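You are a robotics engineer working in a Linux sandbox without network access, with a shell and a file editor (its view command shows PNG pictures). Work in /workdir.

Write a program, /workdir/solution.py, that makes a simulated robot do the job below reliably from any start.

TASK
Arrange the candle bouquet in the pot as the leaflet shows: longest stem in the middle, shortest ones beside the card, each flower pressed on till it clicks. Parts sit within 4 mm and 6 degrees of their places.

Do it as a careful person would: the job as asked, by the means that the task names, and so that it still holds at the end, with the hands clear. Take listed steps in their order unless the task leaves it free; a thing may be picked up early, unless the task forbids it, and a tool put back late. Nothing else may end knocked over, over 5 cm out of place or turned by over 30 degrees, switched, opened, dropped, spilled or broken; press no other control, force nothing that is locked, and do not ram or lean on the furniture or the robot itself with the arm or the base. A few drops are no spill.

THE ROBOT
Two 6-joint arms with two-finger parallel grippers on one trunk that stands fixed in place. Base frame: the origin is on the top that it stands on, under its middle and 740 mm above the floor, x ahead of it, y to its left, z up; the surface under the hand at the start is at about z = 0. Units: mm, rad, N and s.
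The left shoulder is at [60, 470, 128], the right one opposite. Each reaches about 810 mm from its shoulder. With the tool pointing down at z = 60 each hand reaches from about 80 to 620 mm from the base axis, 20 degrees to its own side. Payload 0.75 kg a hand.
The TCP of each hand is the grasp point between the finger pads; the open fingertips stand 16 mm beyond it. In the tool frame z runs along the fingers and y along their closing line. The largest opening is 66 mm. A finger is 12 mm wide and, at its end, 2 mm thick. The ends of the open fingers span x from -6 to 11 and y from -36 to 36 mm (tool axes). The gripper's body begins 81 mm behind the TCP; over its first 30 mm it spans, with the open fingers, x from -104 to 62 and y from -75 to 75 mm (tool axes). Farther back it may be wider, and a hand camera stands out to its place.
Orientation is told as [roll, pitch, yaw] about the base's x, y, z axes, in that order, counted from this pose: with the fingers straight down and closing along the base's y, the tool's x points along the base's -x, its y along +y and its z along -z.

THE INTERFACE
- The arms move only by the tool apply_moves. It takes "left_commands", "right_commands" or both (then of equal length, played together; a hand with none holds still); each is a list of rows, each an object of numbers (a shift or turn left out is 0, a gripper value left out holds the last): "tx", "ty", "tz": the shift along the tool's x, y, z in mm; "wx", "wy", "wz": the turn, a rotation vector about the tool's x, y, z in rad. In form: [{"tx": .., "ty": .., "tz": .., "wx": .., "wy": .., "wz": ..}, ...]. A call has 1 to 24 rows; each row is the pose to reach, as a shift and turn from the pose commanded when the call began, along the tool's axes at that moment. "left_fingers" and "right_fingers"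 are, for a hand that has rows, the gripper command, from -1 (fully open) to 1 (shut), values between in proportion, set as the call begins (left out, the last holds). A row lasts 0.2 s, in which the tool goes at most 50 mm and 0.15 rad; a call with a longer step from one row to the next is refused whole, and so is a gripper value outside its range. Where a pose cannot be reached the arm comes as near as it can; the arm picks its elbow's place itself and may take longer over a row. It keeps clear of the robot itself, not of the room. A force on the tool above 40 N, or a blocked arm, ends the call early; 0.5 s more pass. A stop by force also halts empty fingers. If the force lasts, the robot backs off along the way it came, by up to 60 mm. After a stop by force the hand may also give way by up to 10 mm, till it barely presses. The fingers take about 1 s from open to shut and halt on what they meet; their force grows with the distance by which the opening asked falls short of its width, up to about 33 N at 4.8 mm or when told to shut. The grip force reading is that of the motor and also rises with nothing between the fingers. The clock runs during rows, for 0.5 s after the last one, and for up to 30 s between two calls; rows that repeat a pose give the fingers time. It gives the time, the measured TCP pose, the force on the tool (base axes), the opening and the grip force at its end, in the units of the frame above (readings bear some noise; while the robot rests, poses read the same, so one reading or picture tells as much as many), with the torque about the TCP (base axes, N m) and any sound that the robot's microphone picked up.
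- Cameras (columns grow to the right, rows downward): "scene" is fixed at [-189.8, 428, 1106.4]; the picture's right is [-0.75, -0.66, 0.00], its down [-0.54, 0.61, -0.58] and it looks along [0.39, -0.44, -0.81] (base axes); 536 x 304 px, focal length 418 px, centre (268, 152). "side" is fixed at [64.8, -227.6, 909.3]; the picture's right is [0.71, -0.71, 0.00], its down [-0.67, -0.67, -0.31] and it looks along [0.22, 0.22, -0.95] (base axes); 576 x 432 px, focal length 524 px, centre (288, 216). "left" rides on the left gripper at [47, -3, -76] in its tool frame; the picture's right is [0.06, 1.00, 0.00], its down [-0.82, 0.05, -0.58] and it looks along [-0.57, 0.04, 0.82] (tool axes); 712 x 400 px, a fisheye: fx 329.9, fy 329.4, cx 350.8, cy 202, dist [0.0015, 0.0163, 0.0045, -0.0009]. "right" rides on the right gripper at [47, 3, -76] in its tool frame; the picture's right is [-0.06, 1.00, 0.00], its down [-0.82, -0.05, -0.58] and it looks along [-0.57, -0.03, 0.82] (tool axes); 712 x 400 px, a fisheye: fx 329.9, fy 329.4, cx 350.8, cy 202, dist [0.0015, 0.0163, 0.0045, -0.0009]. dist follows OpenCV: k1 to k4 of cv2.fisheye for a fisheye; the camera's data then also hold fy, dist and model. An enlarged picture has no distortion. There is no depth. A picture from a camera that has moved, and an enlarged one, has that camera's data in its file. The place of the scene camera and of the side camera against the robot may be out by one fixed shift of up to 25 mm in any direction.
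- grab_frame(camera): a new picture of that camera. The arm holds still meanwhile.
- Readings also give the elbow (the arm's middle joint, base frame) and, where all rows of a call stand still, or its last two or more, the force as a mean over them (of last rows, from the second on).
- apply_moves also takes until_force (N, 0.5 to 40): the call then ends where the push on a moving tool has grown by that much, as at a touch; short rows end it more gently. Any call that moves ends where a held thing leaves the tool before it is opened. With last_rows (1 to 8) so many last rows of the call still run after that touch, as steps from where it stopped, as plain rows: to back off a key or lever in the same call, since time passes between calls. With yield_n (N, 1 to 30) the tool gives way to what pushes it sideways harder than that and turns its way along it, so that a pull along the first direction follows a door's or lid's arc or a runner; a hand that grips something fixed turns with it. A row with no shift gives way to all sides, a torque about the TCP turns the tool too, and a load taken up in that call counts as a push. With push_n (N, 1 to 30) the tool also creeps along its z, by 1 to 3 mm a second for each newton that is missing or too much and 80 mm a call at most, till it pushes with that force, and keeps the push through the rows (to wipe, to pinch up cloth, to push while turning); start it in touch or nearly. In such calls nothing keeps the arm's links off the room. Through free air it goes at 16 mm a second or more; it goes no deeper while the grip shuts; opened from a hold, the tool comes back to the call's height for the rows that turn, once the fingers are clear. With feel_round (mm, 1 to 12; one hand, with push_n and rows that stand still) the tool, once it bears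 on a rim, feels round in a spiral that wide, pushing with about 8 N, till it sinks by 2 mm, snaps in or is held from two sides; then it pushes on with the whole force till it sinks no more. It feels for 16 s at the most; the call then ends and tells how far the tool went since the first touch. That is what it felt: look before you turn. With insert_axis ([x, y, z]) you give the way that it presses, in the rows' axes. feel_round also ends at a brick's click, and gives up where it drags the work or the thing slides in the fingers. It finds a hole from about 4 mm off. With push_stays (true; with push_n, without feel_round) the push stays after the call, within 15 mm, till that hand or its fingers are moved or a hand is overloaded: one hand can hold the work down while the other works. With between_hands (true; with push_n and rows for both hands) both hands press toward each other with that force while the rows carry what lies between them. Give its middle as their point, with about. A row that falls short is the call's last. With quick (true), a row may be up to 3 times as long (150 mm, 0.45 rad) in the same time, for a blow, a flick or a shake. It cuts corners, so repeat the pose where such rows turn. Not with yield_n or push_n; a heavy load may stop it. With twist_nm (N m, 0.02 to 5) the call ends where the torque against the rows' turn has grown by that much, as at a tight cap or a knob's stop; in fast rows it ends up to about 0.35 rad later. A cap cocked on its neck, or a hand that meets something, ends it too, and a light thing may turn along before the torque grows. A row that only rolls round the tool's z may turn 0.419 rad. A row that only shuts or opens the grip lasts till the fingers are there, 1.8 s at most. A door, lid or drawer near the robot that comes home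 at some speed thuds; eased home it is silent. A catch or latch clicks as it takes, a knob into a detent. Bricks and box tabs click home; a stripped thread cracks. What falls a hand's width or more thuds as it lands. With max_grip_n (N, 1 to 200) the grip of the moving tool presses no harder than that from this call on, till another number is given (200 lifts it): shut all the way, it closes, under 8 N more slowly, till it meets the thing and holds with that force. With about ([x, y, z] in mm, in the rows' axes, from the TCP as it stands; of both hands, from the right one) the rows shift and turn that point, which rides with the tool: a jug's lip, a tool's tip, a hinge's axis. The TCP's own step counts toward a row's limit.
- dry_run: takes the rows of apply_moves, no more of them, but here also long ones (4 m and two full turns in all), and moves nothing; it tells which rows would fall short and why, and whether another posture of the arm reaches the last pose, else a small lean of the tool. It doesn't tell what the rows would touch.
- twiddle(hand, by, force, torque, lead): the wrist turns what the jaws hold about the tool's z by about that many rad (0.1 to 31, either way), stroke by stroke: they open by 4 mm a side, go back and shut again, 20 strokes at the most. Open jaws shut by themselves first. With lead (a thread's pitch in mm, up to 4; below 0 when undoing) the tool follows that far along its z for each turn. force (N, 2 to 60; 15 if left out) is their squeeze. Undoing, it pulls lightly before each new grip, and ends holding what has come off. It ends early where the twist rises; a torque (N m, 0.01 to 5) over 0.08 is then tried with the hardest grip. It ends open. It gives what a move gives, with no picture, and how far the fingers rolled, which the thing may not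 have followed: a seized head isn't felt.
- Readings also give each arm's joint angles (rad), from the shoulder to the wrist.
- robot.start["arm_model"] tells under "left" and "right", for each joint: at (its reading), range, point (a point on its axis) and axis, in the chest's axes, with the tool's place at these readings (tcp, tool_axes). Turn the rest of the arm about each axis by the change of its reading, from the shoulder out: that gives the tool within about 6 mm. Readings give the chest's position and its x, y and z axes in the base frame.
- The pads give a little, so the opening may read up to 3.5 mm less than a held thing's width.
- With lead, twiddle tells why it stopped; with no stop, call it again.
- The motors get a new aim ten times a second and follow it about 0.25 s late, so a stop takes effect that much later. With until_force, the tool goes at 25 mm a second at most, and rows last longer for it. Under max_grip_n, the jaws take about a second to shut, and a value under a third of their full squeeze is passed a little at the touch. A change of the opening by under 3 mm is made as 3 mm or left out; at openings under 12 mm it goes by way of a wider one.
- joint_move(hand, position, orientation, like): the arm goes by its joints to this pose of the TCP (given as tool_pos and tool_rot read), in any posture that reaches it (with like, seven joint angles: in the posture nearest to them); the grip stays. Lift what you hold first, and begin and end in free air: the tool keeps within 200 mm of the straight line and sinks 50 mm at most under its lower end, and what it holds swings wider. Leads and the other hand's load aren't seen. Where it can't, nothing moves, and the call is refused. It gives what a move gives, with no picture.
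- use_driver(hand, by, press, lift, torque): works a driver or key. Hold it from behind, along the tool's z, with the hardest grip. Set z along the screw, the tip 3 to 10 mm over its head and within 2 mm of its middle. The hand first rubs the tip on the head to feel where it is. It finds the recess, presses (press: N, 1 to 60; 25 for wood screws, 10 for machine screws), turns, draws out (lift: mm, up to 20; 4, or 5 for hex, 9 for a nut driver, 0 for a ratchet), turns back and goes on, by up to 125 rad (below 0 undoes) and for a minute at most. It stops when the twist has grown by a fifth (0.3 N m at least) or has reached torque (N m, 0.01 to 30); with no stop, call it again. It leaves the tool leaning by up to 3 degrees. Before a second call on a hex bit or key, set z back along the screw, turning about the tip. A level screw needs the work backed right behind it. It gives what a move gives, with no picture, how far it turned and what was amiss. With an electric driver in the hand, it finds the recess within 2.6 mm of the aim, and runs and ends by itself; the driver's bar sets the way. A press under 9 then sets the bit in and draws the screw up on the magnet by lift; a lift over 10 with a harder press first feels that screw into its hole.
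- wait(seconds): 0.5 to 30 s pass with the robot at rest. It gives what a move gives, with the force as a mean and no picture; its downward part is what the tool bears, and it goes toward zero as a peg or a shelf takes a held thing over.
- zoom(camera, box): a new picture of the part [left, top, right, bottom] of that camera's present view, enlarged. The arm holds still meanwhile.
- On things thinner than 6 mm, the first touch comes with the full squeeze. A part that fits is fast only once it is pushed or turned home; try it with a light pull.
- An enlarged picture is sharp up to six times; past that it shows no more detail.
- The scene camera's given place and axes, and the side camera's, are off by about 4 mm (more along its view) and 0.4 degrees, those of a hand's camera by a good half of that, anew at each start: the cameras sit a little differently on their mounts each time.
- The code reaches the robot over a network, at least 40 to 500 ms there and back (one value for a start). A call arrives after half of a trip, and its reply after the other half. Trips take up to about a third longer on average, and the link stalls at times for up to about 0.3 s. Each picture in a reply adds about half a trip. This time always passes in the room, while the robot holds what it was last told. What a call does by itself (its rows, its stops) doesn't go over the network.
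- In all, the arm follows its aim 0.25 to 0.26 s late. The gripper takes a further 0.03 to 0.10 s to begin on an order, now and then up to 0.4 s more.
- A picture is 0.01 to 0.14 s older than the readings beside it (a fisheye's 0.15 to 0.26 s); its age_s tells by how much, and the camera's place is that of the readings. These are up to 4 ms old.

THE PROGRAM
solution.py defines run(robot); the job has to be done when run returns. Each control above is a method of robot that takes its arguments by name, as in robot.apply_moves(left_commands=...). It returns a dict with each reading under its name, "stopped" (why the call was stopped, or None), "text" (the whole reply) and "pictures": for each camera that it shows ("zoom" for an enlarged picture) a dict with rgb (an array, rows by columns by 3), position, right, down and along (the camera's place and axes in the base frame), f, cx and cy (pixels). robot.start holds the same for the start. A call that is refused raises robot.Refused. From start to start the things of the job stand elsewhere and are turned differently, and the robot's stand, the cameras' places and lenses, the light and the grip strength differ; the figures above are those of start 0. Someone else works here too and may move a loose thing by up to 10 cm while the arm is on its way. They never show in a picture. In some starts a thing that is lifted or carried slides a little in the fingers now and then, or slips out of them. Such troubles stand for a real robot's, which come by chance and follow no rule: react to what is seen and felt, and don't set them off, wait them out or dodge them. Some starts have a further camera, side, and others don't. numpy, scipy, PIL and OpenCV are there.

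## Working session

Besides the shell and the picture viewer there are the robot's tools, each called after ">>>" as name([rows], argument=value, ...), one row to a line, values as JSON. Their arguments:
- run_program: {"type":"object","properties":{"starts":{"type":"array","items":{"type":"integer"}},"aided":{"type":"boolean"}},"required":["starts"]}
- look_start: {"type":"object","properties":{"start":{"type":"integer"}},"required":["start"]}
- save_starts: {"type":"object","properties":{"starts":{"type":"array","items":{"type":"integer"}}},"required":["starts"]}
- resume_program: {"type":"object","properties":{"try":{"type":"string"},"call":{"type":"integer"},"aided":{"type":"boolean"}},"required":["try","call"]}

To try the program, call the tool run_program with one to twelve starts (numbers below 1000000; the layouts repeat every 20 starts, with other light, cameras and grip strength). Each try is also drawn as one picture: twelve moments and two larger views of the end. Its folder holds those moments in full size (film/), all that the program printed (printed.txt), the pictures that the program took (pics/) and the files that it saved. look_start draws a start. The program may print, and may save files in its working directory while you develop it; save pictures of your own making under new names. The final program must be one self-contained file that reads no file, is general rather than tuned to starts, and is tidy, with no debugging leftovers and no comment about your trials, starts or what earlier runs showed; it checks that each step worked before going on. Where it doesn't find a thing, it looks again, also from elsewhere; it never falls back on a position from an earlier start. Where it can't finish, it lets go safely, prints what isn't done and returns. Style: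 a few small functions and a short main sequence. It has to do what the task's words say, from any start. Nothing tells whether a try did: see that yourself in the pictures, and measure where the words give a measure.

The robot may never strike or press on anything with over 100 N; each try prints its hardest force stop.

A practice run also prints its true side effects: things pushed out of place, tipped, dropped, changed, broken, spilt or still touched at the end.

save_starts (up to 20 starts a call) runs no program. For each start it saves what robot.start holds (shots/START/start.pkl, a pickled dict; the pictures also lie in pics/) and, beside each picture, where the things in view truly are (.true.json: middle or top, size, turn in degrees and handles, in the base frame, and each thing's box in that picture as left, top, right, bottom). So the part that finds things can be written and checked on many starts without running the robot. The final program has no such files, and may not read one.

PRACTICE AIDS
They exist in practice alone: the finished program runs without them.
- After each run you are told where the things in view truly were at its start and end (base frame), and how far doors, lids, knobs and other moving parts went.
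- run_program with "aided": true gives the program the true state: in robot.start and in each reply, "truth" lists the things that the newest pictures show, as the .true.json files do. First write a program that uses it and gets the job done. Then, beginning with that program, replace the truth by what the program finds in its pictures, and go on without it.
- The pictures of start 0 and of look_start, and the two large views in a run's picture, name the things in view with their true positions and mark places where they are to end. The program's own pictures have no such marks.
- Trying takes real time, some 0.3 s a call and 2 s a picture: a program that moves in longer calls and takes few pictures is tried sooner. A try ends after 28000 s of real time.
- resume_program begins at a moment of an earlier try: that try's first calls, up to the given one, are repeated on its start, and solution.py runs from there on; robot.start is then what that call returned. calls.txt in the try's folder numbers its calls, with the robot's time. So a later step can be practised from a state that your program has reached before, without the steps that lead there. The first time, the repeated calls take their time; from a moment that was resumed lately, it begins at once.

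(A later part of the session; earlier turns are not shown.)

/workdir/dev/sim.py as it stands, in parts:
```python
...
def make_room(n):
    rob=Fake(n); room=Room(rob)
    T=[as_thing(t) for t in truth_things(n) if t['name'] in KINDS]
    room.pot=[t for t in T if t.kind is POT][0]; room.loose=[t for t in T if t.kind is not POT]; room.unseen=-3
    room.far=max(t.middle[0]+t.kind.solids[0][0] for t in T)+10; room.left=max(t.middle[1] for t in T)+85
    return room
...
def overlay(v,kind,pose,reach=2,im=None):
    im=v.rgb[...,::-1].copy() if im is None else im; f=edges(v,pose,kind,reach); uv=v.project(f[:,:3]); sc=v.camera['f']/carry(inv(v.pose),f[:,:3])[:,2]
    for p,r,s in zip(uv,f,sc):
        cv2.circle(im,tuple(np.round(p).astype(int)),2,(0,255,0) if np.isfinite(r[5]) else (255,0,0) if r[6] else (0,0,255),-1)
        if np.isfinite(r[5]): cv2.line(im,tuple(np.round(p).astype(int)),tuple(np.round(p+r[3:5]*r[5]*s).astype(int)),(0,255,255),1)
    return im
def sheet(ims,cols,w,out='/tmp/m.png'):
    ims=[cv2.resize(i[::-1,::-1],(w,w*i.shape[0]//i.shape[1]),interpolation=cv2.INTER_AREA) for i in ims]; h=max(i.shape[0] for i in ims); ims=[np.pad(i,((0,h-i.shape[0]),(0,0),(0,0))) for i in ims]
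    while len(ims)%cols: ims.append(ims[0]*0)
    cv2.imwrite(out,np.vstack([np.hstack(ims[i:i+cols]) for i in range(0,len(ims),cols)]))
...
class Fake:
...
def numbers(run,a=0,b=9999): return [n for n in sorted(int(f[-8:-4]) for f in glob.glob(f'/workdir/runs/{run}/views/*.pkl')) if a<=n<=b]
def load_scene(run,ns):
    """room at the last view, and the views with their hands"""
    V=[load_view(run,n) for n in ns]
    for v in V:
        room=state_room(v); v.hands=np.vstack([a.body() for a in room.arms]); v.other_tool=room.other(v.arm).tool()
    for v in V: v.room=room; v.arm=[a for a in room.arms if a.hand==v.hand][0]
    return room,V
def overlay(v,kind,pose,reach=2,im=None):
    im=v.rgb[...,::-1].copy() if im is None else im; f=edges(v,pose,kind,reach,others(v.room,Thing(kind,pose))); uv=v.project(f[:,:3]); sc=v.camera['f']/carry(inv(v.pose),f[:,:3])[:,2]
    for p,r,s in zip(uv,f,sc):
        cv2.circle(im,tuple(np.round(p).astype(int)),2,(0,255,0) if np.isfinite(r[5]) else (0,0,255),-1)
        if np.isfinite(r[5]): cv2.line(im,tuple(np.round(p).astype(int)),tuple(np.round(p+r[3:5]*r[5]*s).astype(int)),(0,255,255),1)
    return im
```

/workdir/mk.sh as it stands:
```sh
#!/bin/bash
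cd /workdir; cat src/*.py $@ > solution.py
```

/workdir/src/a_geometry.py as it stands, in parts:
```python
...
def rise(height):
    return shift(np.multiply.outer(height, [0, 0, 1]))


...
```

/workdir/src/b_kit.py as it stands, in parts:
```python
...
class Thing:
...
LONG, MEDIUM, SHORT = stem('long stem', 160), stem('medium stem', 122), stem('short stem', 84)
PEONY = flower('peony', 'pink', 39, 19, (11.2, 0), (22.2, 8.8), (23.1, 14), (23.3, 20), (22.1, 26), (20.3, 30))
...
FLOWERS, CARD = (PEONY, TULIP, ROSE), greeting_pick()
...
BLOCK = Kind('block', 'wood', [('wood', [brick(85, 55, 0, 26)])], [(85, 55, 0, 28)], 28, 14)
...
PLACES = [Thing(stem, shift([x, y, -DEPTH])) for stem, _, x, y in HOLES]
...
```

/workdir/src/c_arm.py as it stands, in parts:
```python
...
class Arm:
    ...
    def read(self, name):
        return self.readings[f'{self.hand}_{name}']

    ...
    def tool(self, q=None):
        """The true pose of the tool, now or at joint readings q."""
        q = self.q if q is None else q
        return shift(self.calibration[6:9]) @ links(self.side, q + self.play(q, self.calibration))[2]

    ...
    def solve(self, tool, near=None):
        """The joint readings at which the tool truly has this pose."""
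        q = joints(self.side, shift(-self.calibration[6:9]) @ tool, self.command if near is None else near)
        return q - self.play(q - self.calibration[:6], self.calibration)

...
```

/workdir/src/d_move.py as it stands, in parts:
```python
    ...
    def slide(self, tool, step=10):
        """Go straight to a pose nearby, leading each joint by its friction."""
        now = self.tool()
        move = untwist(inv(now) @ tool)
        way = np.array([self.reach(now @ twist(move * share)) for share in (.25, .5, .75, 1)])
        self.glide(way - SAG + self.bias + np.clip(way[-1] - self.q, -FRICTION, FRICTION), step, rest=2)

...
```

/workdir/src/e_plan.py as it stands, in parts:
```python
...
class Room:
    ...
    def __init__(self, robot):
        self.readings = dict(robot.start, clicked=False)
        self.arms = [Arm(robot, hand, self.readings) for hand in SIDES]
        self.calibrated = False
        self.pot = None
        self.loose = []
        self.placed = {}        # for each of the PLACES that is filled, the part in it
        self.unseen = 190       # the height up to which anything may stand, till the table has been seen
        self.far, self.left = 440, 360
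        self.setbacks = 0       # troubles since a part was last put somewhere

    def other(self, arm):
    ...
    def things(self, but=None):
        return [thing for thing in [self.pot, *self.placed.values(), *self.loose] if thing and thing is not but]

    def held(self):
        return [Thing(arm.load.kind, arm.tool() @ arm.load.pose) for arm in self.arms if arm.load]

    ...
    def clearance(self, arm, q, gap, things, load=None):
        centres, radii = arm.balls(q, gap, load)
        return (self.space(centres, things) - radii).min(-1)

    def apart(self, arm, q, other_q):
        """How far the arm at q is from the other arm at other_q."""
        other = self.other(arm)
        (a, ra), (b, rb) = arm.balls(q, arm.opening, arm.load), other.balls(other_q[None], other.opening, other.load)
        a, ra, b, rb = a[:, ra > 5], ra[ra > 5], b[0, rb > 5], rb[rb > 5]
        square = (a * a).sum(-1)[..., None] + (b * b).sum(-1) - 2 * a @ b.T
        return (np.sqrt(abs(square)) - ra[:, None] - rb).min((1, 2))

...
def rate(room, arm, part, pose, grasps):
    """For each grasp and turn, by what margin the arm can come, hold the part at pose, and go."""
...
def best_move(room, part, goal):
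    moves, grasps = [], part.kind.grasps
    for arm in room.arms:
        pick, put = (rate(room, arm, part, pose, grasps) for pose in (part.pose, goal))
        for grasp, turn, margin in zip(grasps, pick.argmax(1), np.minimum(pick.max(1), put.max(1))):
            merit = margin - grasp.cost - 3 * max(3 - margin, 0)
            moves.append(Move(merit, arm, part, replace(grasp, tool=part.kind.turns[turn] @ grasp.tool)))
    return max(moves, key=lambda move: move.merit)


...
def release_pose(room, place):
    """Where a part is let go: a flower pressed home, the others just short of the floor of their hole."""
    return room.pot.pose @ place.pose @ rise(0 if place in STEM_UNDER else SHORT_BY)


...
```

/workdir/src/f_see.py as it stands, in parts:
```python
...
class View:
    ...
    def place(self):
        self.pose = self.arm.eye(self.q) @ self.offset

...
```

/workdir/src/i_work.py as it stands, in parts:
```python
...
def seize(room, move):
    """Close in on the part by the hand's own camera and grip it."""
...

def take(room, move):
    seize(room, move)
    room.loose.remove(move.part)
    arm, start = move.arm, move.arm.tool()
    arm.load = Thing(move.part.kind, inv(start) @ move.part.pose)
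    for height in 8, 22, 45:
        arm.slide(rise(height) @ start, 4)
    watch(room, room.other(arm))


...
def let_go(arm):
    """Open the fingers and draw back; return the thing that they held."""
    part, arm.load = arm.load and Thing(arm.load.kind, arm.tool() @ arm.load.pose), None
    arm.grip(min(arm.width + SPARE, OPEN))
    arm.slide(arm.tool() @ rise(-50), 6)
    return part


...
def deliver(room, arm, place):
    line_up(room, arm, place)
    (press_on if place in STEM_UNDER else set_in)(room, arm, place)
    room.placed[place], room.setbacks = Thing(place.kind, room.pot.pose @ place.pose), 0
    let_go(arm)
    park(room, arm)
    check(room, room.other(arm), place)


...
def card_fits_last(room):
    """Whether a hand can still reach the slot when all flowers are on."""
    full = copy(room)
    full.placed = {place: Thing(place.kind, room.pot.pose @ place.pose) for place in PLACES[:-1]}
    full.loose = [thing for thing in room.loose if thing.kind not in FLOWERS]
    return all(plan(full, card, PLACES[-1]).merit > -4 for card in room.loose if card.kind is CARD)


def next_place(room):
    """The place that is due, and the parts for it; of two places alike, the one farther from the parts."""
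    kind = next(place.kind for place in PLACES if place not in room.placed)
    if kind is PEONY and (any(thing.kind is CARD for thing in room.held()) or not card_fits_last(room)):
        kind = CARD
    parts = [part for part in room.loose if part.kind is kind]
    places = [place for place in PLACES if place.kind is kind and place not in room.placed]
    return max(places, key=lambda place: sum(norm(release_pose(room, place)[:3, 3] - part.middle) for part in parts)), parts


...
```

>>> look_start(start=15)

```text
time_s: 0.0
left_tool_pos: [276.2, 83.0, 278.9]
left_tool_rot: [0.014, 0.007, -0.005]
left_force: [-0.8, 0.2, -0.4]
left_ft_torque: [0.02, -0.02, -0.01]
left_finger_gap: 65.9
left_gripper_force: 0.0
left_joint angles: [1.061, 0.354, 0.0, 0.911, 0.0, 1.892, 1.056]
left_elbow: [138.0, 330.0, 389.0]
right_tool_pos: [329.5, -125.6, 242.0]
right_tool_rot: [-0.01, 0.01, 0.005]
right_force: [-0.3, -0.4, -0.3]
right_ft_torque: [0.02, -0.04, -0.01]
right_finger_gap: 65.9
right_gripper_force: 0.0
right_joint angles: [0.906, 0.291, 0.0, 1.133, 0.002, 1.731, 0.901]
right_elbow: [148.0, -357.2, 398.0]
chest position: [0.0, 0.1, 128.2]
chest axes: [[1.0, 0.0, 0.0], [0.0, 1.0, 0.0], [0.0, 0.0, 1.0]]
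pictures: runs/019_start15/pics/000_scene.png, runs/019_start15/pics/000_right.png, runs/019_start15/pics/000_left.png, runs/019_start15/pics/000_side.png
```

View /workdir/runs/019_start15/pics/000_side.png

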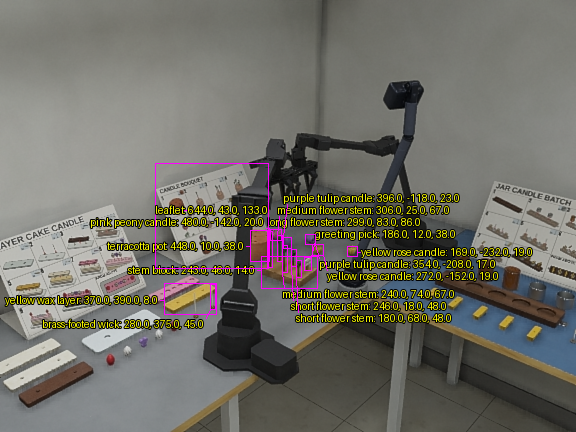

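```bash
cd /workdir && cat > /tmp/c11.py <<'E'
exec(open('/workdir/dev/sim.py').read())
np.set_printoptions(precision=2)
print([ (j['range']) for j in Fake(0).start['arm_model']['left']['joints']] if 'joints' in Fake(0).start['arm_model']['left'] else Fake(0).start['arm_model']['left'])
for n in (11,):
    room=make_room(n); card=[t for t in room.loose if t.kind is CARD][0]; P=room.pot.pose
    room.placed={p:Thing(p.kind,P@p.pose) for p in PLACES[:10]}; room.loose=[t for t in room.loose if t.kind in (BLOCK,CARD)]
    goal=release_pose(room,PLACES[-1])
    for arm in room.arms:
        r=rate(room,arm,card,goal,CARD.grasps)
        for g,row in zip(CARD.grasps[:12],r):
            for t,v in zip(CARD.turns,row):
                T=goal@t@g.tool
                if (inv(P)@T)[1,2]>0:
                    q=arm.solve(T,np.zeros(6)); print(arm.hand,'tilt %.0f'%np.degrees(np.arccos(-g.tool[2,2])),'%.1f'%v,q,'clear %.1f'%room.clearance(arm,q[None],58,room.things(but=card))[0])
E
python3 /tmp/c11.py
```

```text
{'at': [0.87773, 0.15743, 0.0, 1.15593, 0.0, 1.84237, 0.87266], 'range': [[-3.05433, 3.05433], [-1.81514, 1.22173], [0.0, 0.0], [0.03491, 3.10669], [-3.05433, 3.05433], [-1.8326, 2.19911], [-3.05433, 3.05433]], 'point': [[60.0, 470.0, -48.0], [60.0, 470.0, 0.0], [60.0, 470.0, 0.0], [127.6, 388.6, 287.0], [251.2, 239.8, 337.9], [313.0, 165.4, 363.4], [312.1, 166.5, 258.6]], 'axis': [[0.0, 0.0, -1.0], [0.7693, 0.6389, 0.0], [0.0, 0.0, 0.0], [0.7693, 0.6389, 0.0], [-0.6179, 0.7439, -0.2546], [0.7693, 0.6389, 0.0], [0.009, -0.0108, 0.9999]], 'slides': [False, False, False, False, False, False, False], 'tcp': [311.3, 167.6, 163.6], 'tool_axes': [[-1.0, 0.0042, 0.0083], [0.0043, 0.9999, 0.0108], [-0.0082, 0.0108, -0.9999]]}
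left tilt 20 -4.9 [ 0.88  0.81  0.73  0.21  1.89 -2.49] clear -24.7
left tilt 20 -4.6 [0.87 0.85 0.66 0.21 1.92 0.65] clear 1.1
left tilt 25 -8.5 [ 0.86  0.91  0.55  0.27  2.03 -2.47] clear -20.0
left tilt 25 -8.1 [0.85 0.97 0.46 0.27 2.08 0.68] clear 4.1
left tilt 30 -11.4 [ 0.84  1.11  0.2   0.36  2.26 -2.39] clear -11.5
left tilt 30 -11.0 [0.84 1.11 0.2  0.36 2.25 0.74] clear 1.5
left tilt 40 -16.9 [ 0.82  1.15  0.2   0.5   2.36 -2.34] clear -7.5
left tilt 40 -16.6 [0.81 1.16 0.2  0.49 2.35 0.79] clear -4.1
left tilt 50 -21.9 [ 0.79  1.19  0.2   0.65  2.44 -2.26] clear -7.4
left tilt 50 -21.5 [0.79 1.2  0.2  0.64 2.44 0.87] clear -3.8
left tilt 60 -26.0 [ 0.78  1.24  0.2   0.82  2.52 -2.15] clear -4.7
left tilt 60 -25.7 [0.77 1.25 0.2  0.81 2.52 0.98] clear -2.4
right tilt 20 -4.2 [ 0.96  1.1   0.2   0.36  1.95 -1.81] clear -19.1
right tilt 20 -4.2 [0.95 1.1  0.2  0.35 1.95 1.32] clear 6.8
right tilt 25 -4.2 [ 0.94  1.11  0.2   0.44  1.97 -1.8 ] clear -14.3
right tilt 25 -4.2 [0.93 1.12 0.2  0.44 1.96 1.33] clear 8.9
right tilt 30 -4.2 [ 0.91  1.13  0.2   0.53  1.98 -1.79] clear -8.3
right tilt 30 -4.2 [0.9  1.13 0.2  0.53 1.98 1.34] clear 6.3
right tilt 40 -4.2 [ 0.87  1.16  0.2   0.71  2.02 -1.78] clear -0.6
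right tilt 40 -4.2 [0.86 1.17 0.2  0.7  2.02 1.35] clear 2.2
right tilt 50 -4.2 [ 0.83  1.2   0.2   0.88  2.05 -1.75] clear -4.9
right tilt 50 -4.2 [0.83 1.21 0.2  0.87 2.04 1.38] clear -0.5
right tilt 60 -4.2 [ 0.8   1.25  0.2   1.05  2.07 -1.72] clear -6.8
right tilt 60 -4.2 [0.8  1.26 0.2  1.04 2.07 1.41] clear -4.4
```

```bash
cd /workdir && python3 - <<'E'
p='src/i_work.py'; s=open(p).read()
s=s.replace('''    if kind is PEONY and (any(thing.kind is CARD for thing in room.held()) or not card_fits_last(room)):
        kind = CARD
''','''    if kind is SHORT and (any(thing.kind is CARD for thing in room.held()) or not card_fits_last(room)):
        kind = CARD
''')
s=s.replace('''def take(room, move):
    seize(room, move)
''','''def take(room, move):
    room.tried.append(move.arm)
    seize(room, move)
''')
s=s.replace('''    room.placed[place], room.setbacks = Thing(place.kind, room.pot.pose @ place.pose), 0
''','''    room.placed[place], room.setbacks, room.tried = Thing(place.kind, room.pot.pose @ place.pose), 0, []
''')
s=s.replace("arm.slide(arm.tool() @ rise(-50), 6)","arm.slide(arm.tool() @ rise(-45), 6)")
s=s.replace('''    """Whether a hand can still reach the slot when all flowers are on."""''','''    """Whether a hand can still reach the slot when all else is in. If not, the card goes in before its neighbours."""''')
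s=s.replace('''    full.loose = [thing for thing in room.loose if thing.kind not in FLOWERS]
''','''    full.loose, full.tried = [thing for thing in room.loose if thing.kind in (BLOCK, CARD)], []
''')
open(p,'w').write(s)
p='src/e_plan.py'; s=open(p).read()
s=s.replace('''        self.setbacks = 0       # troubles since a part was last put somewhere
''','''        self.setbacks = 0       # the troubles since a part was last placed
        self.tried = []         # the arms that have gone for a part since then
''')
s=s.replace('''            merit = margin - grasp.cost - 3 * max(3 - margin, 0)
''','''            merit = margin - grasp.cost - 3 * max(3 - margin, 0) - min(2 * room.tried.count(arm), 4)
''')
open(p,'w').write(s)
E
(OMP_NUM_THREADS=1 timeout 570 python3 dev/dry.py 0 11 15 > /tmp/d1.txt 2>&1 &) ; OMP_NUM_THREADS=1 timeout 570 python3 dev/dry.py 4 18 3 5 10 > /tmp/d2.txt 2>&1; cat /tmp/d1.txt /tmp/d2.txt
```

```text
0 11 cpu 42 0l7 1r6 <no free way for the right arm ['take', 'seize', 'approach']> 1l5 2l8 10l6 3l6 10l6 4l5 5r8 7l5 6r7 9l8 8r8 10l6
11 11 cpu 37 0l8 2l8 1l8 10lR-21 10l6 4r6 3l7 5r8 6l8 7r7 8l8 9r8
15 11 cpu 38 0l8 2r8 1l7 10l-26 10r7 4r7 3l4 5r8 6l8 7r7 8l8 9r7
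4 11 cpu 42 0l8 1l8 2l7 10lR-1 3r5 10lR-1 4l7 5r8 6l7 7l7 8r8 9r8 10lR-1 10r2
18 11 cpu 50 0l7 2l8 1l7 10lR-1 3r-2 10lR-1 4l5 5r8 6rR5 6l8 7l7 8r8 9r8 10lR-1 10r2
3 11 cpu 39 0l8 1r7 2l7 10l6 3l7 10l6 4l7 5r8 7l7 6r7 9l8 8r8 10l6
5 11 cpu 32 0l8 1l7 2l7 10l6 3l7 10l6 4l6 5r8 7l7 6r7 9l8 8r8 10l6
10 11 cpu 34 0l7 1l7 2l7 10l5 3l7 10l5 4l6 5r8 7l8 6r7 9l8 8r8 10l5
```

```bash
cd /workdir && ./mk.sh dev/rec.py && python3 -c "import ast;ast.parse(open('solution.py').read())"
```

```text
(no output)
```

>>> run_program(starts=[4,18,11,15], aided=true)

```text
start 4: the program ran to its end; ended at 2342 s after 1618 calls; force stops 0; side effects: none; picture: runs/020_start4/film.png
truly, at the start (base frame, mm): terracotta pot middle [393.0, 26.0, 38.0], turned -2.0 degrees; long flower stem middle [329.0, 227.0, 86.0], turned -85.0 degrees; medium flower stem middle [334.0, 169.0, 67.0], turned -85.0 degrees; medium flower stem middle [270.0, 219.0, 67.0], turned -85.0 degrees; short flower stem middle [275.0, 163.0, 48.0], turned -85.0 degrees; short flower stem middle [210.0, 213.0, 48.0], turned -85.0 degrees; greeting pick middle [215.0, 158.0, 38.0], turned -85.0 degrees; pink peony candle middle [363.0, -189.0, 20.0], turned -78.0 degrees; purple tulip candle middle [230.0, 17.0, 17.0], turned 158.0 degrees; purple tulip candle middle [302.0, -117.0, 17.0], turned -98.0 degrees; yellow rose candle middle [224.0, -137.0, 19.0], turned 164.0 degrees; yellow rose candle middle [40.0, -100.0, 19.0], turned 99.0 degrees; pink wax layer middle [405.0, 390.0, 7.0], turned -90.0 degrees; yellow wax layer middle [320.0, 390.0, 8.0], turned -90.0 degrees; stem block middle [272.0, 191.0, 14.0], turned -85.0 degrees; brass-footed wick middle [230.0, 375.0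, 45.0], turned -90.0 degrees
truly, at the end (base frame, mm): terracotta pot middle [393.0, 26.0, 38.0], turned -2.0 degrees; long flower stem middle [393.0, 29.0, 125.0], turned -47.0 degrees; medium flower stem middle [428.0, 57.0, 106.0], turned -61.0 degrees; medium flower stem middle [361.0, 57.0, 106.0], turned 88.0 degrees; short flower stem middle [430.0, 4.0, 87.0], turned -62.0 degrees; short flower stem middle [354.0, 7.0, 87.0], turned -103.0 degrees; greeting pick middle [150.0, -32.0, 2.0], turned -163.0 degrees; pink peony candle middle [393.0, 29.0, 215.0], turned -102.0 degrees; purple tulip candle middle [428.0, 57.0, 180.0], turned 58.0 degrees; purple tulip candle middle [361.0, 56.0, 180.0], turned 147.0 degrees; yellow rose candle middle [355.0, 7.0, 139.0], turned 116.0 degrees; yellow rose candle middle [430.0, 4.0, 139.0], turned 150.0 degrees; brass-footed wick middle [230.0, 375.0, 45.0], turned -90.0 degrees; yellow wax layer middle [320.0, 390.0, 8.0], turned -90.0 degrees; brass-footed wick middle [230.0, 445.0, 45.0], turned -90.0 degrees; pink wax layer middle [405.0, 390.0, 7.0], turned -90.0 degrees
Trouble: the left camera does not make out the pot.
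Trouble: the medium stem does not go into its hole.
Trouble: the medium stem does not go into its hole.
Trouble: the greeting pick is not where it was.
Trouble: the greeting pick cannot be brought to its place.
Trouble: no greeting pick is to be seen.
Trouble: no greeting pick is to be seen.
Trouble: no greeting pick is to be seen.
Trouble: no greeting pick is to be seen.
Trouble: no greeting pick is to be seen.
Not done: greeting pick.

start 18: the program ran to its end; ended at 2142 s after 1484 calls; force stops 0; side effects: none; picture: runs/020_start18/film.png
truly, at the start (base frame, mm): terracotta pot middle [389.0, 21.0, 38.0], turned -2.0 degrees; long flower stem middle [472.0, 191.0, 86.0], turned -90.0 degrees; medium flower stem middle [472.0, 132.0, 67.0], turned -90.0 degrees; medium flower stem middle [412.0, 189.0, 67.0], turned -90.0 degrees; short flower stem middle [412.0, 133.0, 48.0], turned -90.0 degrees; short flower stem middle [352.0, 189.0, 48.0], turned -90.0 degrees; greeting pick middle [352.0, 133.0, 38.0], turned -90.0 degrees; pink peony candle middle [409.0, -107.0, 20.0], turned -70.0 degrees; purple tulip candle middle [332.0, -138.0, 17.0], turned -36.0 degrees; purple tulip candle middle [394.0, -210.0, 17.0], turned -54.0 degrees; yellow rose candle middle [236.0, -92.0, 19.0], turned -89.0 degrees; yellow rose candle middle [309.0, -222.0, 19.0], turned 16.0 degrees; stem block middle [412.0, 161.0, 14.0], turned -90.0 degrees; brass-footed wick middle [280.0, 375.0, 45.0], turned -90.0 degrees; leaflet middle [623.0, 85.0, 133.0], turned -94.0 degrees; yellow wax layer middle [370.0, 390.0, 8.0], turned -90.0 degrees
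truly, at the end (base frame, mm): terracotta pot middle [389.0, 21.0, 38.0], turned -2.0 degrees; long flower stem middle [389.0, 24.0, 125.0], turned -84.0 degrees; medium flower stem middle [356.0, 54.0, 106.0], turned 11.0 degrees; medium flower stem middle [424.0, 52.0, 106.0], turned -64.0 degrees; short flower stem middle [350.0, 1.0, 87.0], turned 34.0 degrees; short flower stem middle [427.0, -1.0, 87.0], turned -69.0 degrees; greeting pick middle [246.0, 107.0, 2.0], turned 102.0 degrees; pink peony candle middle [389.0, 24.0, 215.0], turned -124.0 degrees; purple tulip candle middle [424.0, 52.0, 180.0], turned 48.0 degrees; purple tulip candle middle [356.0, 54.0, 180.0], turned 137.0 degrees; yellow rose candle middle [350.0, 1.0, 139.0], turned -57.0 degrees; yellow rose candle middle [427.0, -1.0, 139.0], turned 42.0 degrees; brass-footed wick middle [280.0, 375.0, 45.0], turned -90.0 degrees; brass-footed wick middle [280.0, 445.0, 45.0], turned -90.0 degrees; yellow wax layer middle [370.0, 390.0, 8.0], turned -90.0 degrees; pink wax layer middle [455.0, 390.0, 7.0], turned -90.0 degrees
Trouble: the greeting pick cannot be brought to its place.
Trouble: no greeting pick is to be seen.
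Trouble: no greeting pick is to be seen.
Trouble: no greeting pick is to be seen.
Trouble: no greeting pick is to be seen.
Trouble: no greeting pick is to be seen.
Trouble: no greeting pick is to be seen.
Not done: greeting pick.

start 11: the program ran to its end; ended at 2760 s after 1746 calls; force stops 0; side effects: pressed on wallx+ with the arm or base; picture: runs/020_start11/film.png
truly, at the start (base frame, mm): terracotta pot middle [307.0, 71.0, 38.0], turned 75.0 degrees; long flower stem middle [334.0, 286.0, 86.0], turned -74.0 degrees; medium flower stem middle [351.0, 230.0, 67.0], turned -74.0 degrees; medium flower stem middle [277.0, 267.0, 67.0], turned -74.0 degrees; short flower stem middle [293.0, 213.0, 48.0], turned -74.0 degrees; short flower stem middle [220.0, 251.0, 48.0], turned -74.0 degrees; greeting pick middle [235.0, 197.0, 38.0], turned -74.0 degrees; pink peony candle middle [412.0, -53.0, 20.0], turned 66.0 degrees; purple tulip candle middle [320.0, -68.0, 23.0], turned -95.0 degrees; purple tulip candle middle [238.0, -161.0, 17.0], turned -65.0 degrees; yellow rose candle middle [205.0, -59.0, 19.0], turned 79.0 degrees; yellow rose candle middle [124.0, -105.0, 19.0], turned 95.0 degrees; yellow wax layer middle [320.0, 440.0, 8.0], turned -90.0 degrees; brass-footed wick middle [230.0, 425.0, 45.0], turned -90.0 degrees; pink wax layer middle [405.0, 440.0, 7.0], turned -90.0 degrees; stem block middle [285.0, 240.0, 14.0], turned -74.0 degrees
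truly, at the end (base frame, mm): terracotta pot middle [318.0, 87.0, 38.0], turned 91.0 degrees; long flower stem middle [316.0, 87.0, 125.0], turned -32.0 degrees; medium flower stem middle [287.0, 52.0, 106.0], turned 100.0 degrees; medium flower stem middle [285.0, 120.0, 106.0], turned 18.0 degrees; short flower stem middle [338.0, 125.0, 87.0], turned -122.0 degrees; short flower stem middle [338.0, 50.0, 87.0], turned -37.0 degrees; greeting pick middle [363.0, 88.0, 77.0], turned -89.0 degrees; pink peony candle middle [319.0, 87.0, 215.0], turned 92.0 degrees; purple tulip candle middle [285.0, 120.0, 180.0], turned -126.0 degrees; purple tulip candle middle [287.0, 52.0, 180.0], turned -152.0 degrees; yellow rose candle middle [339.0, 126.0, 139.0], turned -98.0 degrees; yellow rose candle middle [337.0, 50.0, 139.0], turned -29.0 degrees; brass-footed wick middle [230.0, 425.0, 45.0], turned -90.0 degrees; yellow wax layer middle [320.0, 440.0, 8.0], turned -90.0 degrees; pink wax layer middle [405.0, 440.0, 7.0], turned -90.0 degrees; brass-footed wick middle [230.0, 495.0, 45.0], turned -90.0 degrees
Trouble: the long stem is not where it was.
Trouble: the pot is not where it was.
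Trouble: the rose is not where it was.
Trouble: stopped in row 7 (left hand): the arm was blocked; the commanded pose is now the measured one.
Trouble: the greeting pick is not in its place.
Trouble: the greeting pick is not in its place.
Trouble: the greeting pick is not in its place.
Trouble: the greeting pick is not in its place.
Trouble: the greeting pick is not in its place.
Trouble: the greeting pick is not in its place.
Trouble: stopped (right hand): the arm was blocked (upper arm on something outside); the commanded pose is now the measured one.
Not done: the last check of the flowers.

start 15: the program ran to its end; ended at 2708 s after 1403 calls; force stops 0; side effects: none; picture: runs/020_start15/film.png
truly, at the start (base frame, mm): terracotta pot middle [448.0, 10.0, 38.0], turned 97.0 degrees; long flower stem middle [299.0, 83.0, 86.0], turned -84.0 degrees; medium flower stem middle [306.0, 25.0, 67.0], turned -84.0 degrees; medium flower stem middle [240.0, 74.0, 67.0], turned -84.0 degrees; short flower stem middle [246.0, 18.0, 48.0], turned -84.0 degrees; short flower stem middle [180.0, 68.0, 48.0], turned -84.0 degrees; greeting pick middle [186.0, 12.0, 38.0], turned -84.0 degrees; pink peony candle middle [480.0, -142.0, 20.0], turned 143.0 degrees; purple tulip candle middle [396.0, -118.0, 23.0], turned -116.0 degrees; purple tulip candle middle [354.0, -208.0, 17.0], turned 162.0 degrees; yellow rose candle middle [272.0, -152.0, 19.0], turned 40.0 degrees; yellow rose candle middle [169.0, -232.0, 19.0], turned -75.0 degrees; stem block middle [243.0, 46.0, 14.0], turned -84.0 degrees; leaflet middle [644.0, 43.0, 133.0], turned -92.0 degrees; brass-footed wick middle [280.0, 375.0, 45.0], turned -90.0 degrees; yellow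 wax layer middle [370.0, 390.0, 8.0], turned -90.0 degrees
truly, at the end (base frame, mm): terracotta pot middle [448.0, 10.0, 38.0], turned 97.0 degrees; long flower stem middle [443.0, 10.0, 125.0], turned 64.0 degrees; medium flower stem middle [420.0, -28.0, 106.0], turned -104.0 degrees; medium flower stem middle [411.0, 40.0, 106.0], turned 63.0 degrees; short flower stem middle [463.0, 50.0, 87.0], turned 176.0 degrees; short flower stem middle [472.0, -25.0, 87.0], turned -27.0 degrees; greeting pick middle [493.0, 15.0, 77.0], turned -83.0 degrees; pink peony candle middle [443.0, 12.0, 215.0], turned -151.0 degrees; purple tulip candle middle [411.0, 40.0, 180.0], turned -128.0 degrees; purple tulip candle middle [420.0, -28.0, 180.0], turned -143.0 degrees; yellow rose candle middle [463.0, 50.0, 139.0], turned 38.0 degrees; yellow rose candle middle [472.0, -25.0, 139.0], turned -104.0 degrees; brass-footed wick middle [280.0, 375.0, 45.0], turned -90.0 degrees; brass-footed wick middle [280.0, 445.0, 45.0], turned -90.0 degrees; yellow wax layer middle [370.0, 390.0, 8.0], turned -90.0 degrees; pink wax layer middle [455.0, 390.0, 7.0], turned -90.0 degrees
The bouquet is finished.
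```

```bash
cd /workdir; ./lg 020_start11
```

```text
103 PLAN long [334.4 295.7 83.1 y-9 t2.4](334 286 86 y-74 t2) left merit 7.4 tilt 45 z 81 w 7 0 
115 TROUBLE the long stem is not where it was ['attempt', 'arrange', 'work', 'take', 'seize']
170 PLAN long [332.7 291.2 83.5 y111 t1.5](334 286 86 y-74 t2) left merit 5.4 tilt 45 z 81 w 7 0 
228 CHECK 0 1.5 [-0. 0.5 -1.4] true 1.1 t0
241 PLAN mediu[349.2 235.7 64.5 y-137 t1.3](351 230 67 y-74 t0) left merit 8.2 tilt 45 z 69 w 7 2 
302 CHECK 2 1.5 [-0.4 -0.4 -1.4] true 1.0 t0
315 PLAN mediu[276.6 270.5 64.8 y-111 t2.1](277 267 67 y-74 t0) left merit 7.4 tilt 45 z 69 w 7 1 
376 CHECK 1 1.5 [ 0.1 0.8 -1.2] true 0.3 t0
376 PLAN greet[235.1 200.7 40.4 y105 t0.6](234 194 38 y-73 t0) left merit -23.1 tilt 90 z 56 w 42 10 RELAY [190.4 92.5 4. ]
390 PLAN greet[231.2 197.1 38.1 y107 t3.6](234 194 38 y-73 t0) left merit 7.1 tilt 40 z 62 w 4 10 
452 CHECK 10 0.4 [-0.3 0.2 -0.2] true 0.9 t0
464 PLAN short[217.8 253.5 47.0 y-83 t9.1](217 245 48 y-73 t0) right merit 6.8 tilt 45 z 43 w 7 4 
498 TROUBLE the pot is not where it was ['work', 'deliver', 'line_up', 'measure', 'find_again']
527 TROUBLE no free way for the left arm ['arrange', 'survey', 'sweep', 'turn_to', 'travel']
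584 CHECK 4 0.5 [ 0.2 -0.2 -0.4] true 0.5 t0
596 PLAN short[290.8 210.8 46.7 y2 t0.6](292 207 48 y-71 t0) left merit 6.7 tilt 45 z 43 w 7 3 
663 CHECK 3 0.3 [-0.1 -0.1 -0.2] true 0.5 t0
675 PLAN peony[413.1 -48.4 21.5 y8 t0.0](412 -53 20 y66 t0) left merit 8.1 tilt 30 z 26 w 47 5 
737 # apply_moves None snap
753 CHECK 5 2.6 [ 2.5 0.3 -0.8] true 3.0 t1
765 PLAN tulip[320.4 -63.4 22.9 y1 t0.0](320 -68 23 y-95 t0) left merit 7.8 tilt 30 z 25 w 33 6 
833 # apply_moves None snap
850 CHECK 6 1.4 [-0.3 -0.5 -1.3] true 1.6 t0
864 PLAN tulip[239.4 -157.2 16.8 y117 t90.2](238 -161 17 y-65 t90) left merit 6.7 tilt 60 z 18 w 33 7 
920 # apply_moves None snap
938 CHECK 7 1.5 [ 0.2 -0.1 -1.5] true 0.8 t0
949 TROUBLE the rose is not where it was ['attempt', 'arrange', 'work', 'inspect', 'watch']
1003 PLAN rose[257.9 14.4 19.7 y-3 t0.0](258 11 19 y78 t0) left merit 7.8 tilt 30 z 20 w 38 8 
1037 # apply_moves stopped in row 7 (left hand): the arm was blocked; the commanded pose is now the measured one None
1037 TROUBLE stopped in row 7 (left hand): the arm was blocked; the commanded pose is now the measured one ['deliver', 'line_up', 
1053 TROUBLE no free way for the right arm ['arrange', 'survey', 'sweep', 'turn_to', 'travel']
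1115 # apply_moves None snap
1138 CHECK 8 1.9 [1.7 0.5 0.7] true 1.9 t2
1150 PLAN rose[124.1 -101.4 19.3 y-2 t0.0](124 -105 19 y95 t0) right merit 7.8 tilt 30 z 20 w 38 9 
1214 # apply_moves None snap
1237 CHECK 9 1.6 [-1.2 1. 0.3] true 1.8 t2
1245 CHECK 5 5.8 [ 5.6 0.3 -1.1] true 5.0 t2
1252 CHECK 6 1.4 [ 0.6 -0. -1.3] true 0.8 t0
1260 CHECK 7 1.4 [-0.2 -0.7 -1.2] true 0.8 t0
1268 CHECK 8 2.8 [ 2.7 0.6 -0.1] true 1.9 t2
1275 CHECK 9 1.7 [-1.3 1. 0.3] true 1.8 t2
1284 TROUBLE the greeting pick is not in its place ['attempt', 'arrange', 'review', 'check']
1331 CHECK 5 6.8 [ 6.7 0.5 -1.4] true 5.0 t2
1338 CHECK 6 1.3 [ 0.5 -0.4 -1.2] true 0.8 t0
1345 CHECK 7 1.4 [ 0.1 -0.2 -1.3] true 0.8 t0
1352 CHECK 8 2.8 [ 2.6 1. -0.2] true 1.9 t2
1359 CHECK 9 1.6 [-1.2 1. 0.5] true 1.8 t2
1369 TROUBLE the greeting pick is not in its place ['attempt', 'arrange', 'review', 'check']
1417 CHECK 5 7.1 [ 6.9 0. -1.6] true 5.0 t2
1424 CHECK 6 1.4 [ 0.4 -0.4 -1.3] true 0.8 t0
1432 CHECK 7 1.3 [-0.1 -0.4 -1.2] true 0.8 t0
1439 CHECK 8 3.0 [ 2.8 1. -0.5] true 1.9 t2
1447 CHECK 9 1.7 [-1.2 1. 0.5] true 1.8 t2
1456 TROUBLE the greeting pick is not in its place ['attempt', 'arrange', 'review', 'check']
1504 CHECK 5 6.8 [ 6.6 0.4 -1.4] true 5.0 t2
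1511 CHECK 6 1.7 [ 0.7 -0.2 -1.5] true 0.8 t0
1520 CHECK 7 1.3 [ 0.2 -0.2 -1.3] true 0.8 t0
1527 CHECK 8 3.3 [ 3.1 0.7 -0.6] true 1.9 t2
1534 CHECK 9 1.5 [-1. 1. 0.2] true 1.8 t2
1542 TROUBLE the greeting pick is not in its place ['attempt', 'arrange', 'review', 'check']
1589 CHECK 5 7.1 [ 6.9 0.1 -1.7] true 5.0 t2
1596 CHECK 6 1.3 [ 0.4 -0.4 -1.2] true 0.8 t0
1603 CHECK 7 1.2 [-0.2 -0. -1.2] true 0.8 t0
1610 CHECK 8 2.4 [ 2.3 0.5 -0.4] true 1.9 t2
1618 CHECK 9 1.5 [-1.3 0.7 0.3] true 1.8 t2
1628 TROUBLE the greeting pick is not in its place ['attempt', 'arrange', 'review', 'check']
1676 CHECK 5 7.2 [ 7. -0.2 -1.5] true 5.0 t2
1684 CHECK 6 1.4 [ 0.6 0.1 -1.2] true 0.8 t0
1691 CHECK 7 1.5 [-0.3 -0.7 -1.3] true 0.8 t0
1699 CHECK 8 2.9 [ 2.9 0.4 -0.1] true 1.9 t2
1707 CHECK 9 1.9 [-1.3 1.4 0.5] true 1.8 t2
1717 TROUBLE the greeting pick is not in its place ['attempt', 'arrange', 'review', 'check']
1745 # joint_move stopped (right hand): the arm was blocked (upper arm on something outside); the commanded pose is now the measur
1745 TROUBLE stopped (right hand): the arm was blocked (upper arm on something outside); the commanded pose is now the measured on
1746 END 11
```

View /workdir/runs/020_start11/film.png

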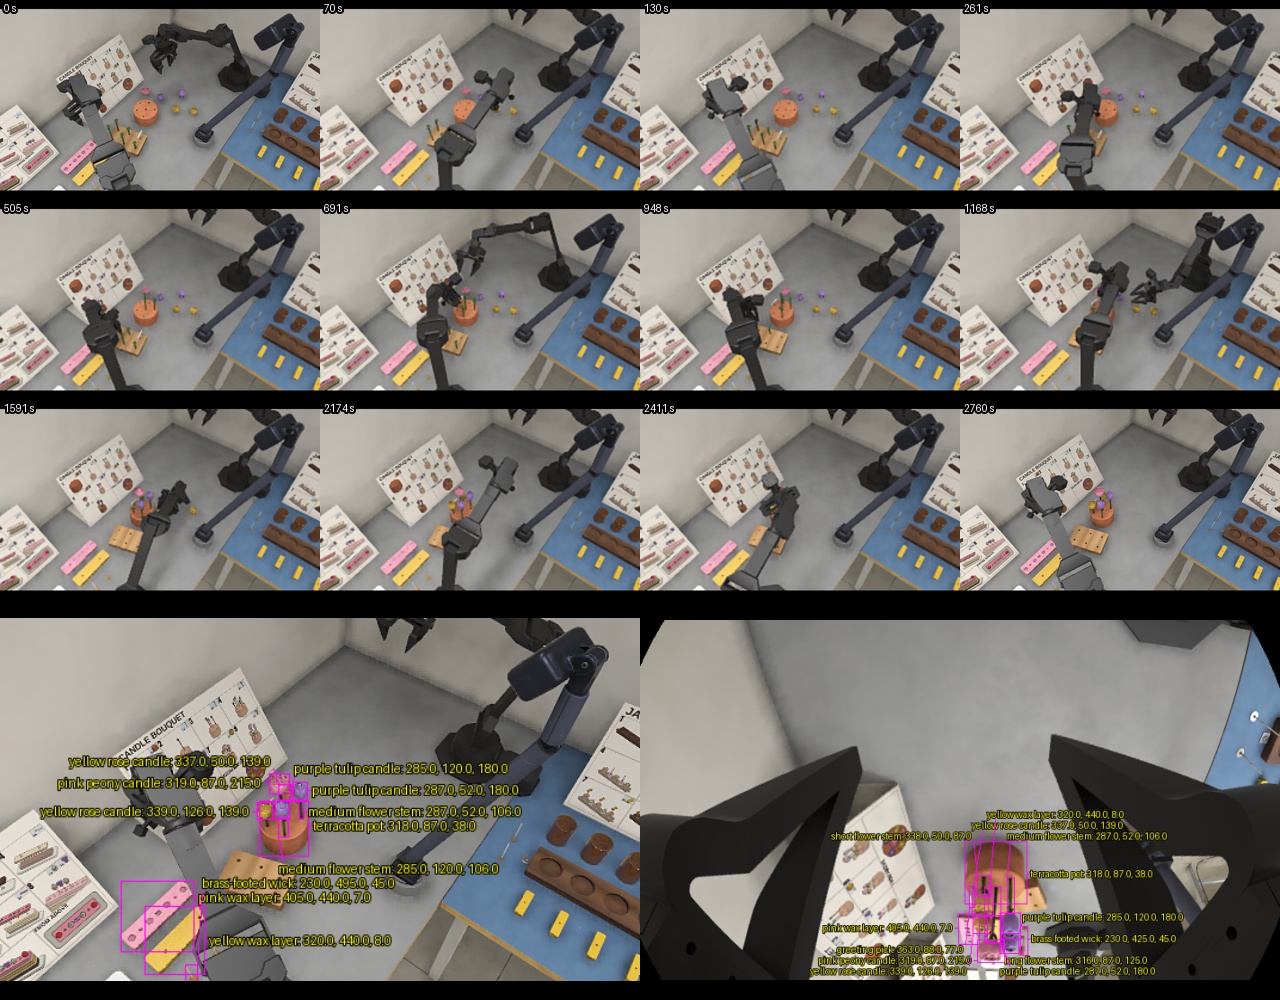

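```bash
cd /workdir && ./lg 020_start11 1003 1040; ./lg 020_start11 1275 1284; grep -E "^ *(103[4-7]|174[0-6])\b" runs/020_start11/calls.txt | cut -c1-330; ls runs/020_start11; ls runs/020_start11/views | tail -4
```

```text
1003 refit [993, 1001] rose[258.1 13.6 20.0 y-55 t82.4](258 11 19 y78 t0) m0.87 d [-10.4 12.7 15.4 39.7 75.3 -44.9]
1003 refit [993, 1001] rose[257.9 14.4 19.7 y-3 t0.0](258 11 19 y78 t0) m0.74 d [ 1.1 -1. -2.1 0. -0. -3.5]
1003 PLAN rose[257.9 14.4 19.7 y-3 t0.0](258 11 19 y78 t0) left merit 7.8 tilt 30 z 20 w 38 8 
1010 seize [1010] rose[258.2 13.9 19.8 y-3 t0.0](258 11 19 y78 t0) m0.97 d [ 0.3 -0.5 0.1 -0. 0. 0. ]
1011 settle [-0.6 0.6 -3.7] [5.3, -19.1, -1.3]
1015 seize [1015] rose[258.2 13.8 19.9 y-3 t0.0](258 11 19 y78 t0) m0.97 d [-0. -0.1 0.1 -0. 0. 0. ]
1017 settle [-0. -0.5 -1.9] [4.2, -17.2, -2.7]
1024 took gap 36.4 [0.0, -2.9, -3.8]
1036 find_again [1032, 1036] short[336.5 130.3 87.0 y92 t0.6](337 125 87 y-125 t0) m0.85 d [ 0.9 -0.5 0.2 0. -0. 0. ]
1036 measure [1032, 1036] rose[390.4 68.6 197.7 y82 t14.8](390 63 197 y-107 t15) m0.87 d [-0.4 2. 1.3 0.1 0.1 0.3]
1036 measure [1032, 1036] rose[390.1 68.3 197.7 y82 t14.8](390 63 197 y-107 t15) m0.91 d [-0.9 2.5 1.4 0.6 0.6 -0.1]
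1036 corr 2.9
1037 # apply_moves stopped in row 7 (left hand): the arm was blocked; the commanded pose is now the measured one None
1037 TROUBLE stopped in row 7 (left hand): the arm was blocked; the commanded pose is now the measured one ['deliver', 'line_up', 'settle', 'glide', 'call']
1037 SURVEY
1275 check [1271, 1275] rose[336.4 55.0 138.8 y92 t0.0](337 50 139 y-29 t2) m0.68 d [ 0. 0.1 -0. 0. 0. -0. ]
1275 CHECK 9 1.7 [-1.3 1. 0.3] true 1.8 t2
1284 check [1279, 1284] greet[362.3 93.0 77.8 y92 t2.3](363 88 77 y-89 t0) m0.27 d [ 0.6 -1. 1.1 -0.5 -0.3 0.2]
1284 TROUBLE the greeting pick is not in its place ['run', 'attempt', 'arrange', 'review', 'check']
1284 SURVEY
1034 1637.9 s joint_move
1035 1639.8 s joint_move
1036 1641.1 s wait
1037 1641.3 s grab_frame
calls.txt
film
film.png
log.txt
pics
printed.txt
solution.py
views
1741.jpg
1741.pkl
1744.jpg
1744.pkl
```

```bash
cd /workdir && sed -n 1024,1042p runs/020_start11/calls.txt | tr '\n' ';'; cat > /tmp/a.py <<'E'
exec(open('/workdir/dev/sim.py').read())
np.set_printoptions(precision=2)
for n in numbers('020_start11',1010,1045)+[1737,1741,1744]:
    try: room,V=load_scene('020_start11',[n])
    except Exception as e: continue
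    print(n,V[0].hand,*[(a.hand,a.q,a.tool()[:3,3].round()) for a in room.arms],'apart %.0f'%room.apart(room.arms[0],room.arms[0].q[None],room.arms[1].q)[0])
room,V=load_scene('020_start11',[1032,1036]); W=load_scene('020_start11',[1279,1284])
card=W[0].placed[PLACES[-1]]
sheet([v.rgb[...,::-1] for v in V]+[overlay(v,CARD,card.pose) for v in W[1]],2,520)
E
python3 /tmp/a.py; ls runs/020_start11/film | head -20; cat runs/020_start11/printed.txt | head -5
```

```text
1024 1618.7 s zoom;1025 1621.4 s joint_move;1026 1622.8 s joint_move;1027 1624.0 s wait;1028 1624.2 s zoom;1029 1627.1 s apply_moves;1030 1629.4 s joint_move;1031 1630.9 s joint_move;1032 1633.0 s joint_move;1033 1635.3 s joint_move;1034 1637.9 s joint_move;1035 1639.8 s joint_move;1036 1641.1 s wait;1037 1641.3 s grab_frame;1038 1644.8 s joint_move;1039 1646.0 s wait;1040 1646.3 s grab_frame;1041 1648.3 s joint_move;1042 1649.5 s wait;1010 left ('left', array([ 1.34,  0.95,  0.65, -0.33,  1.9 , -0.88]), array([240., -12.,  67.])) ('right', array([ 0.35, -0.31,  1.5 , -0.  ,  1.8 , -1.2 ]), array([ 319., -371.,  346.])) apart 245
1013 right ('left', array([ 1.32,  0.92,  0.81, -0.33,  1.78, -0.85]), array([248.,   0.,  37.])) ('right', array([ 0.35, -0.31,  1.5 , -0.  ,  1.8 , -1.2 ]), array([ 319., -371.,  346.])) apart 270
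1015 left ('left', array([ 1.32,  0.92,  0.81, -0.33,  1.78, -0.85]), array([248.,   0.,  37.])) ('right', array([ 0.35, -0.31,  1.5 , -0.  ,  1.8 , -1.2 ]), array([ 319., -371.,  346.])) apart 270
1024 right ('left', array([ 1.3 ,  0.86,  0.84, -0.34,  1.8 , -0.88]), array([256.,  10.,  63.])) ('right', array([ 0.35, -0.31,  1.5 , -0.  ,  1.8 , -1.2 ]), array([ 319., -371.,  347.])) apart 256
1032 right ('left', array([0.69, 0.86, 0.37, 0.57, 2.07, 1.87]), array([395.,  74., 198.])) ('right', array([ 0.71,  0.32,  1.79,  1.47,  0.88, -1.13]), array([354., -19., 168.])) apart 80
1036 right ('left', array([0.69, 0.87, 0.36, 0.57, 2.07, 1.87]), array([395.,  74., 197.])) ('right', array([ 1.48,  0.09,  1.96,  1.84, -0.65, -1.12]), array([222.,  -3., 180.])) apart 164
1737 left ('left', array([ 1.38,  0.23,  0.98, -0.19,  1.59,  2.42]), array([189.,  11., 324.])) ('right', array([ 0.35, -0.31,  1.5 ,  0.  ,  1.8 , -1.2 ]), array([ 318., -371.,  346.])) apart 267
1741 right ('left', array([ 0.35, -0.3 ,  1.5 , -0.  ,  1.8 , -1.2 ]), array([323., 381., 341.])) ('right', array([ 0.37,  0.43,  0.72,  0.43,  1.77, -2.53]), array([ 488., -215.,  322.])) apart 476
1744 right ('left', array([ 0.35, -0.3 ,  1.5 , -0.  ,  1.8 , -1.2 ]), array([323., 381., 341.])) ('right', array([ 0.9 ,  0.41,  0.75, -0.14,  1.71, -2.27]), array([392., -89., 308.])) apart 296
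00_0s.png
01_70s.png
02_130s.png
03_261s.png
04_505s.png
05_691s.png
06_948s.png
07_1168s.png
08_1591s.png
09_2174s.png
10_2411s.png
11_2760s.png
Trouble: the long stem is not where it was.
Trouble: the pot is not where it was.
Trouble: the rose is not where it was.
Trouble: stopped in row 7 (left hand): the arm was blocked; the commanded pose is now the measured one.
Trouble: the greeting pick is not in its place.
```

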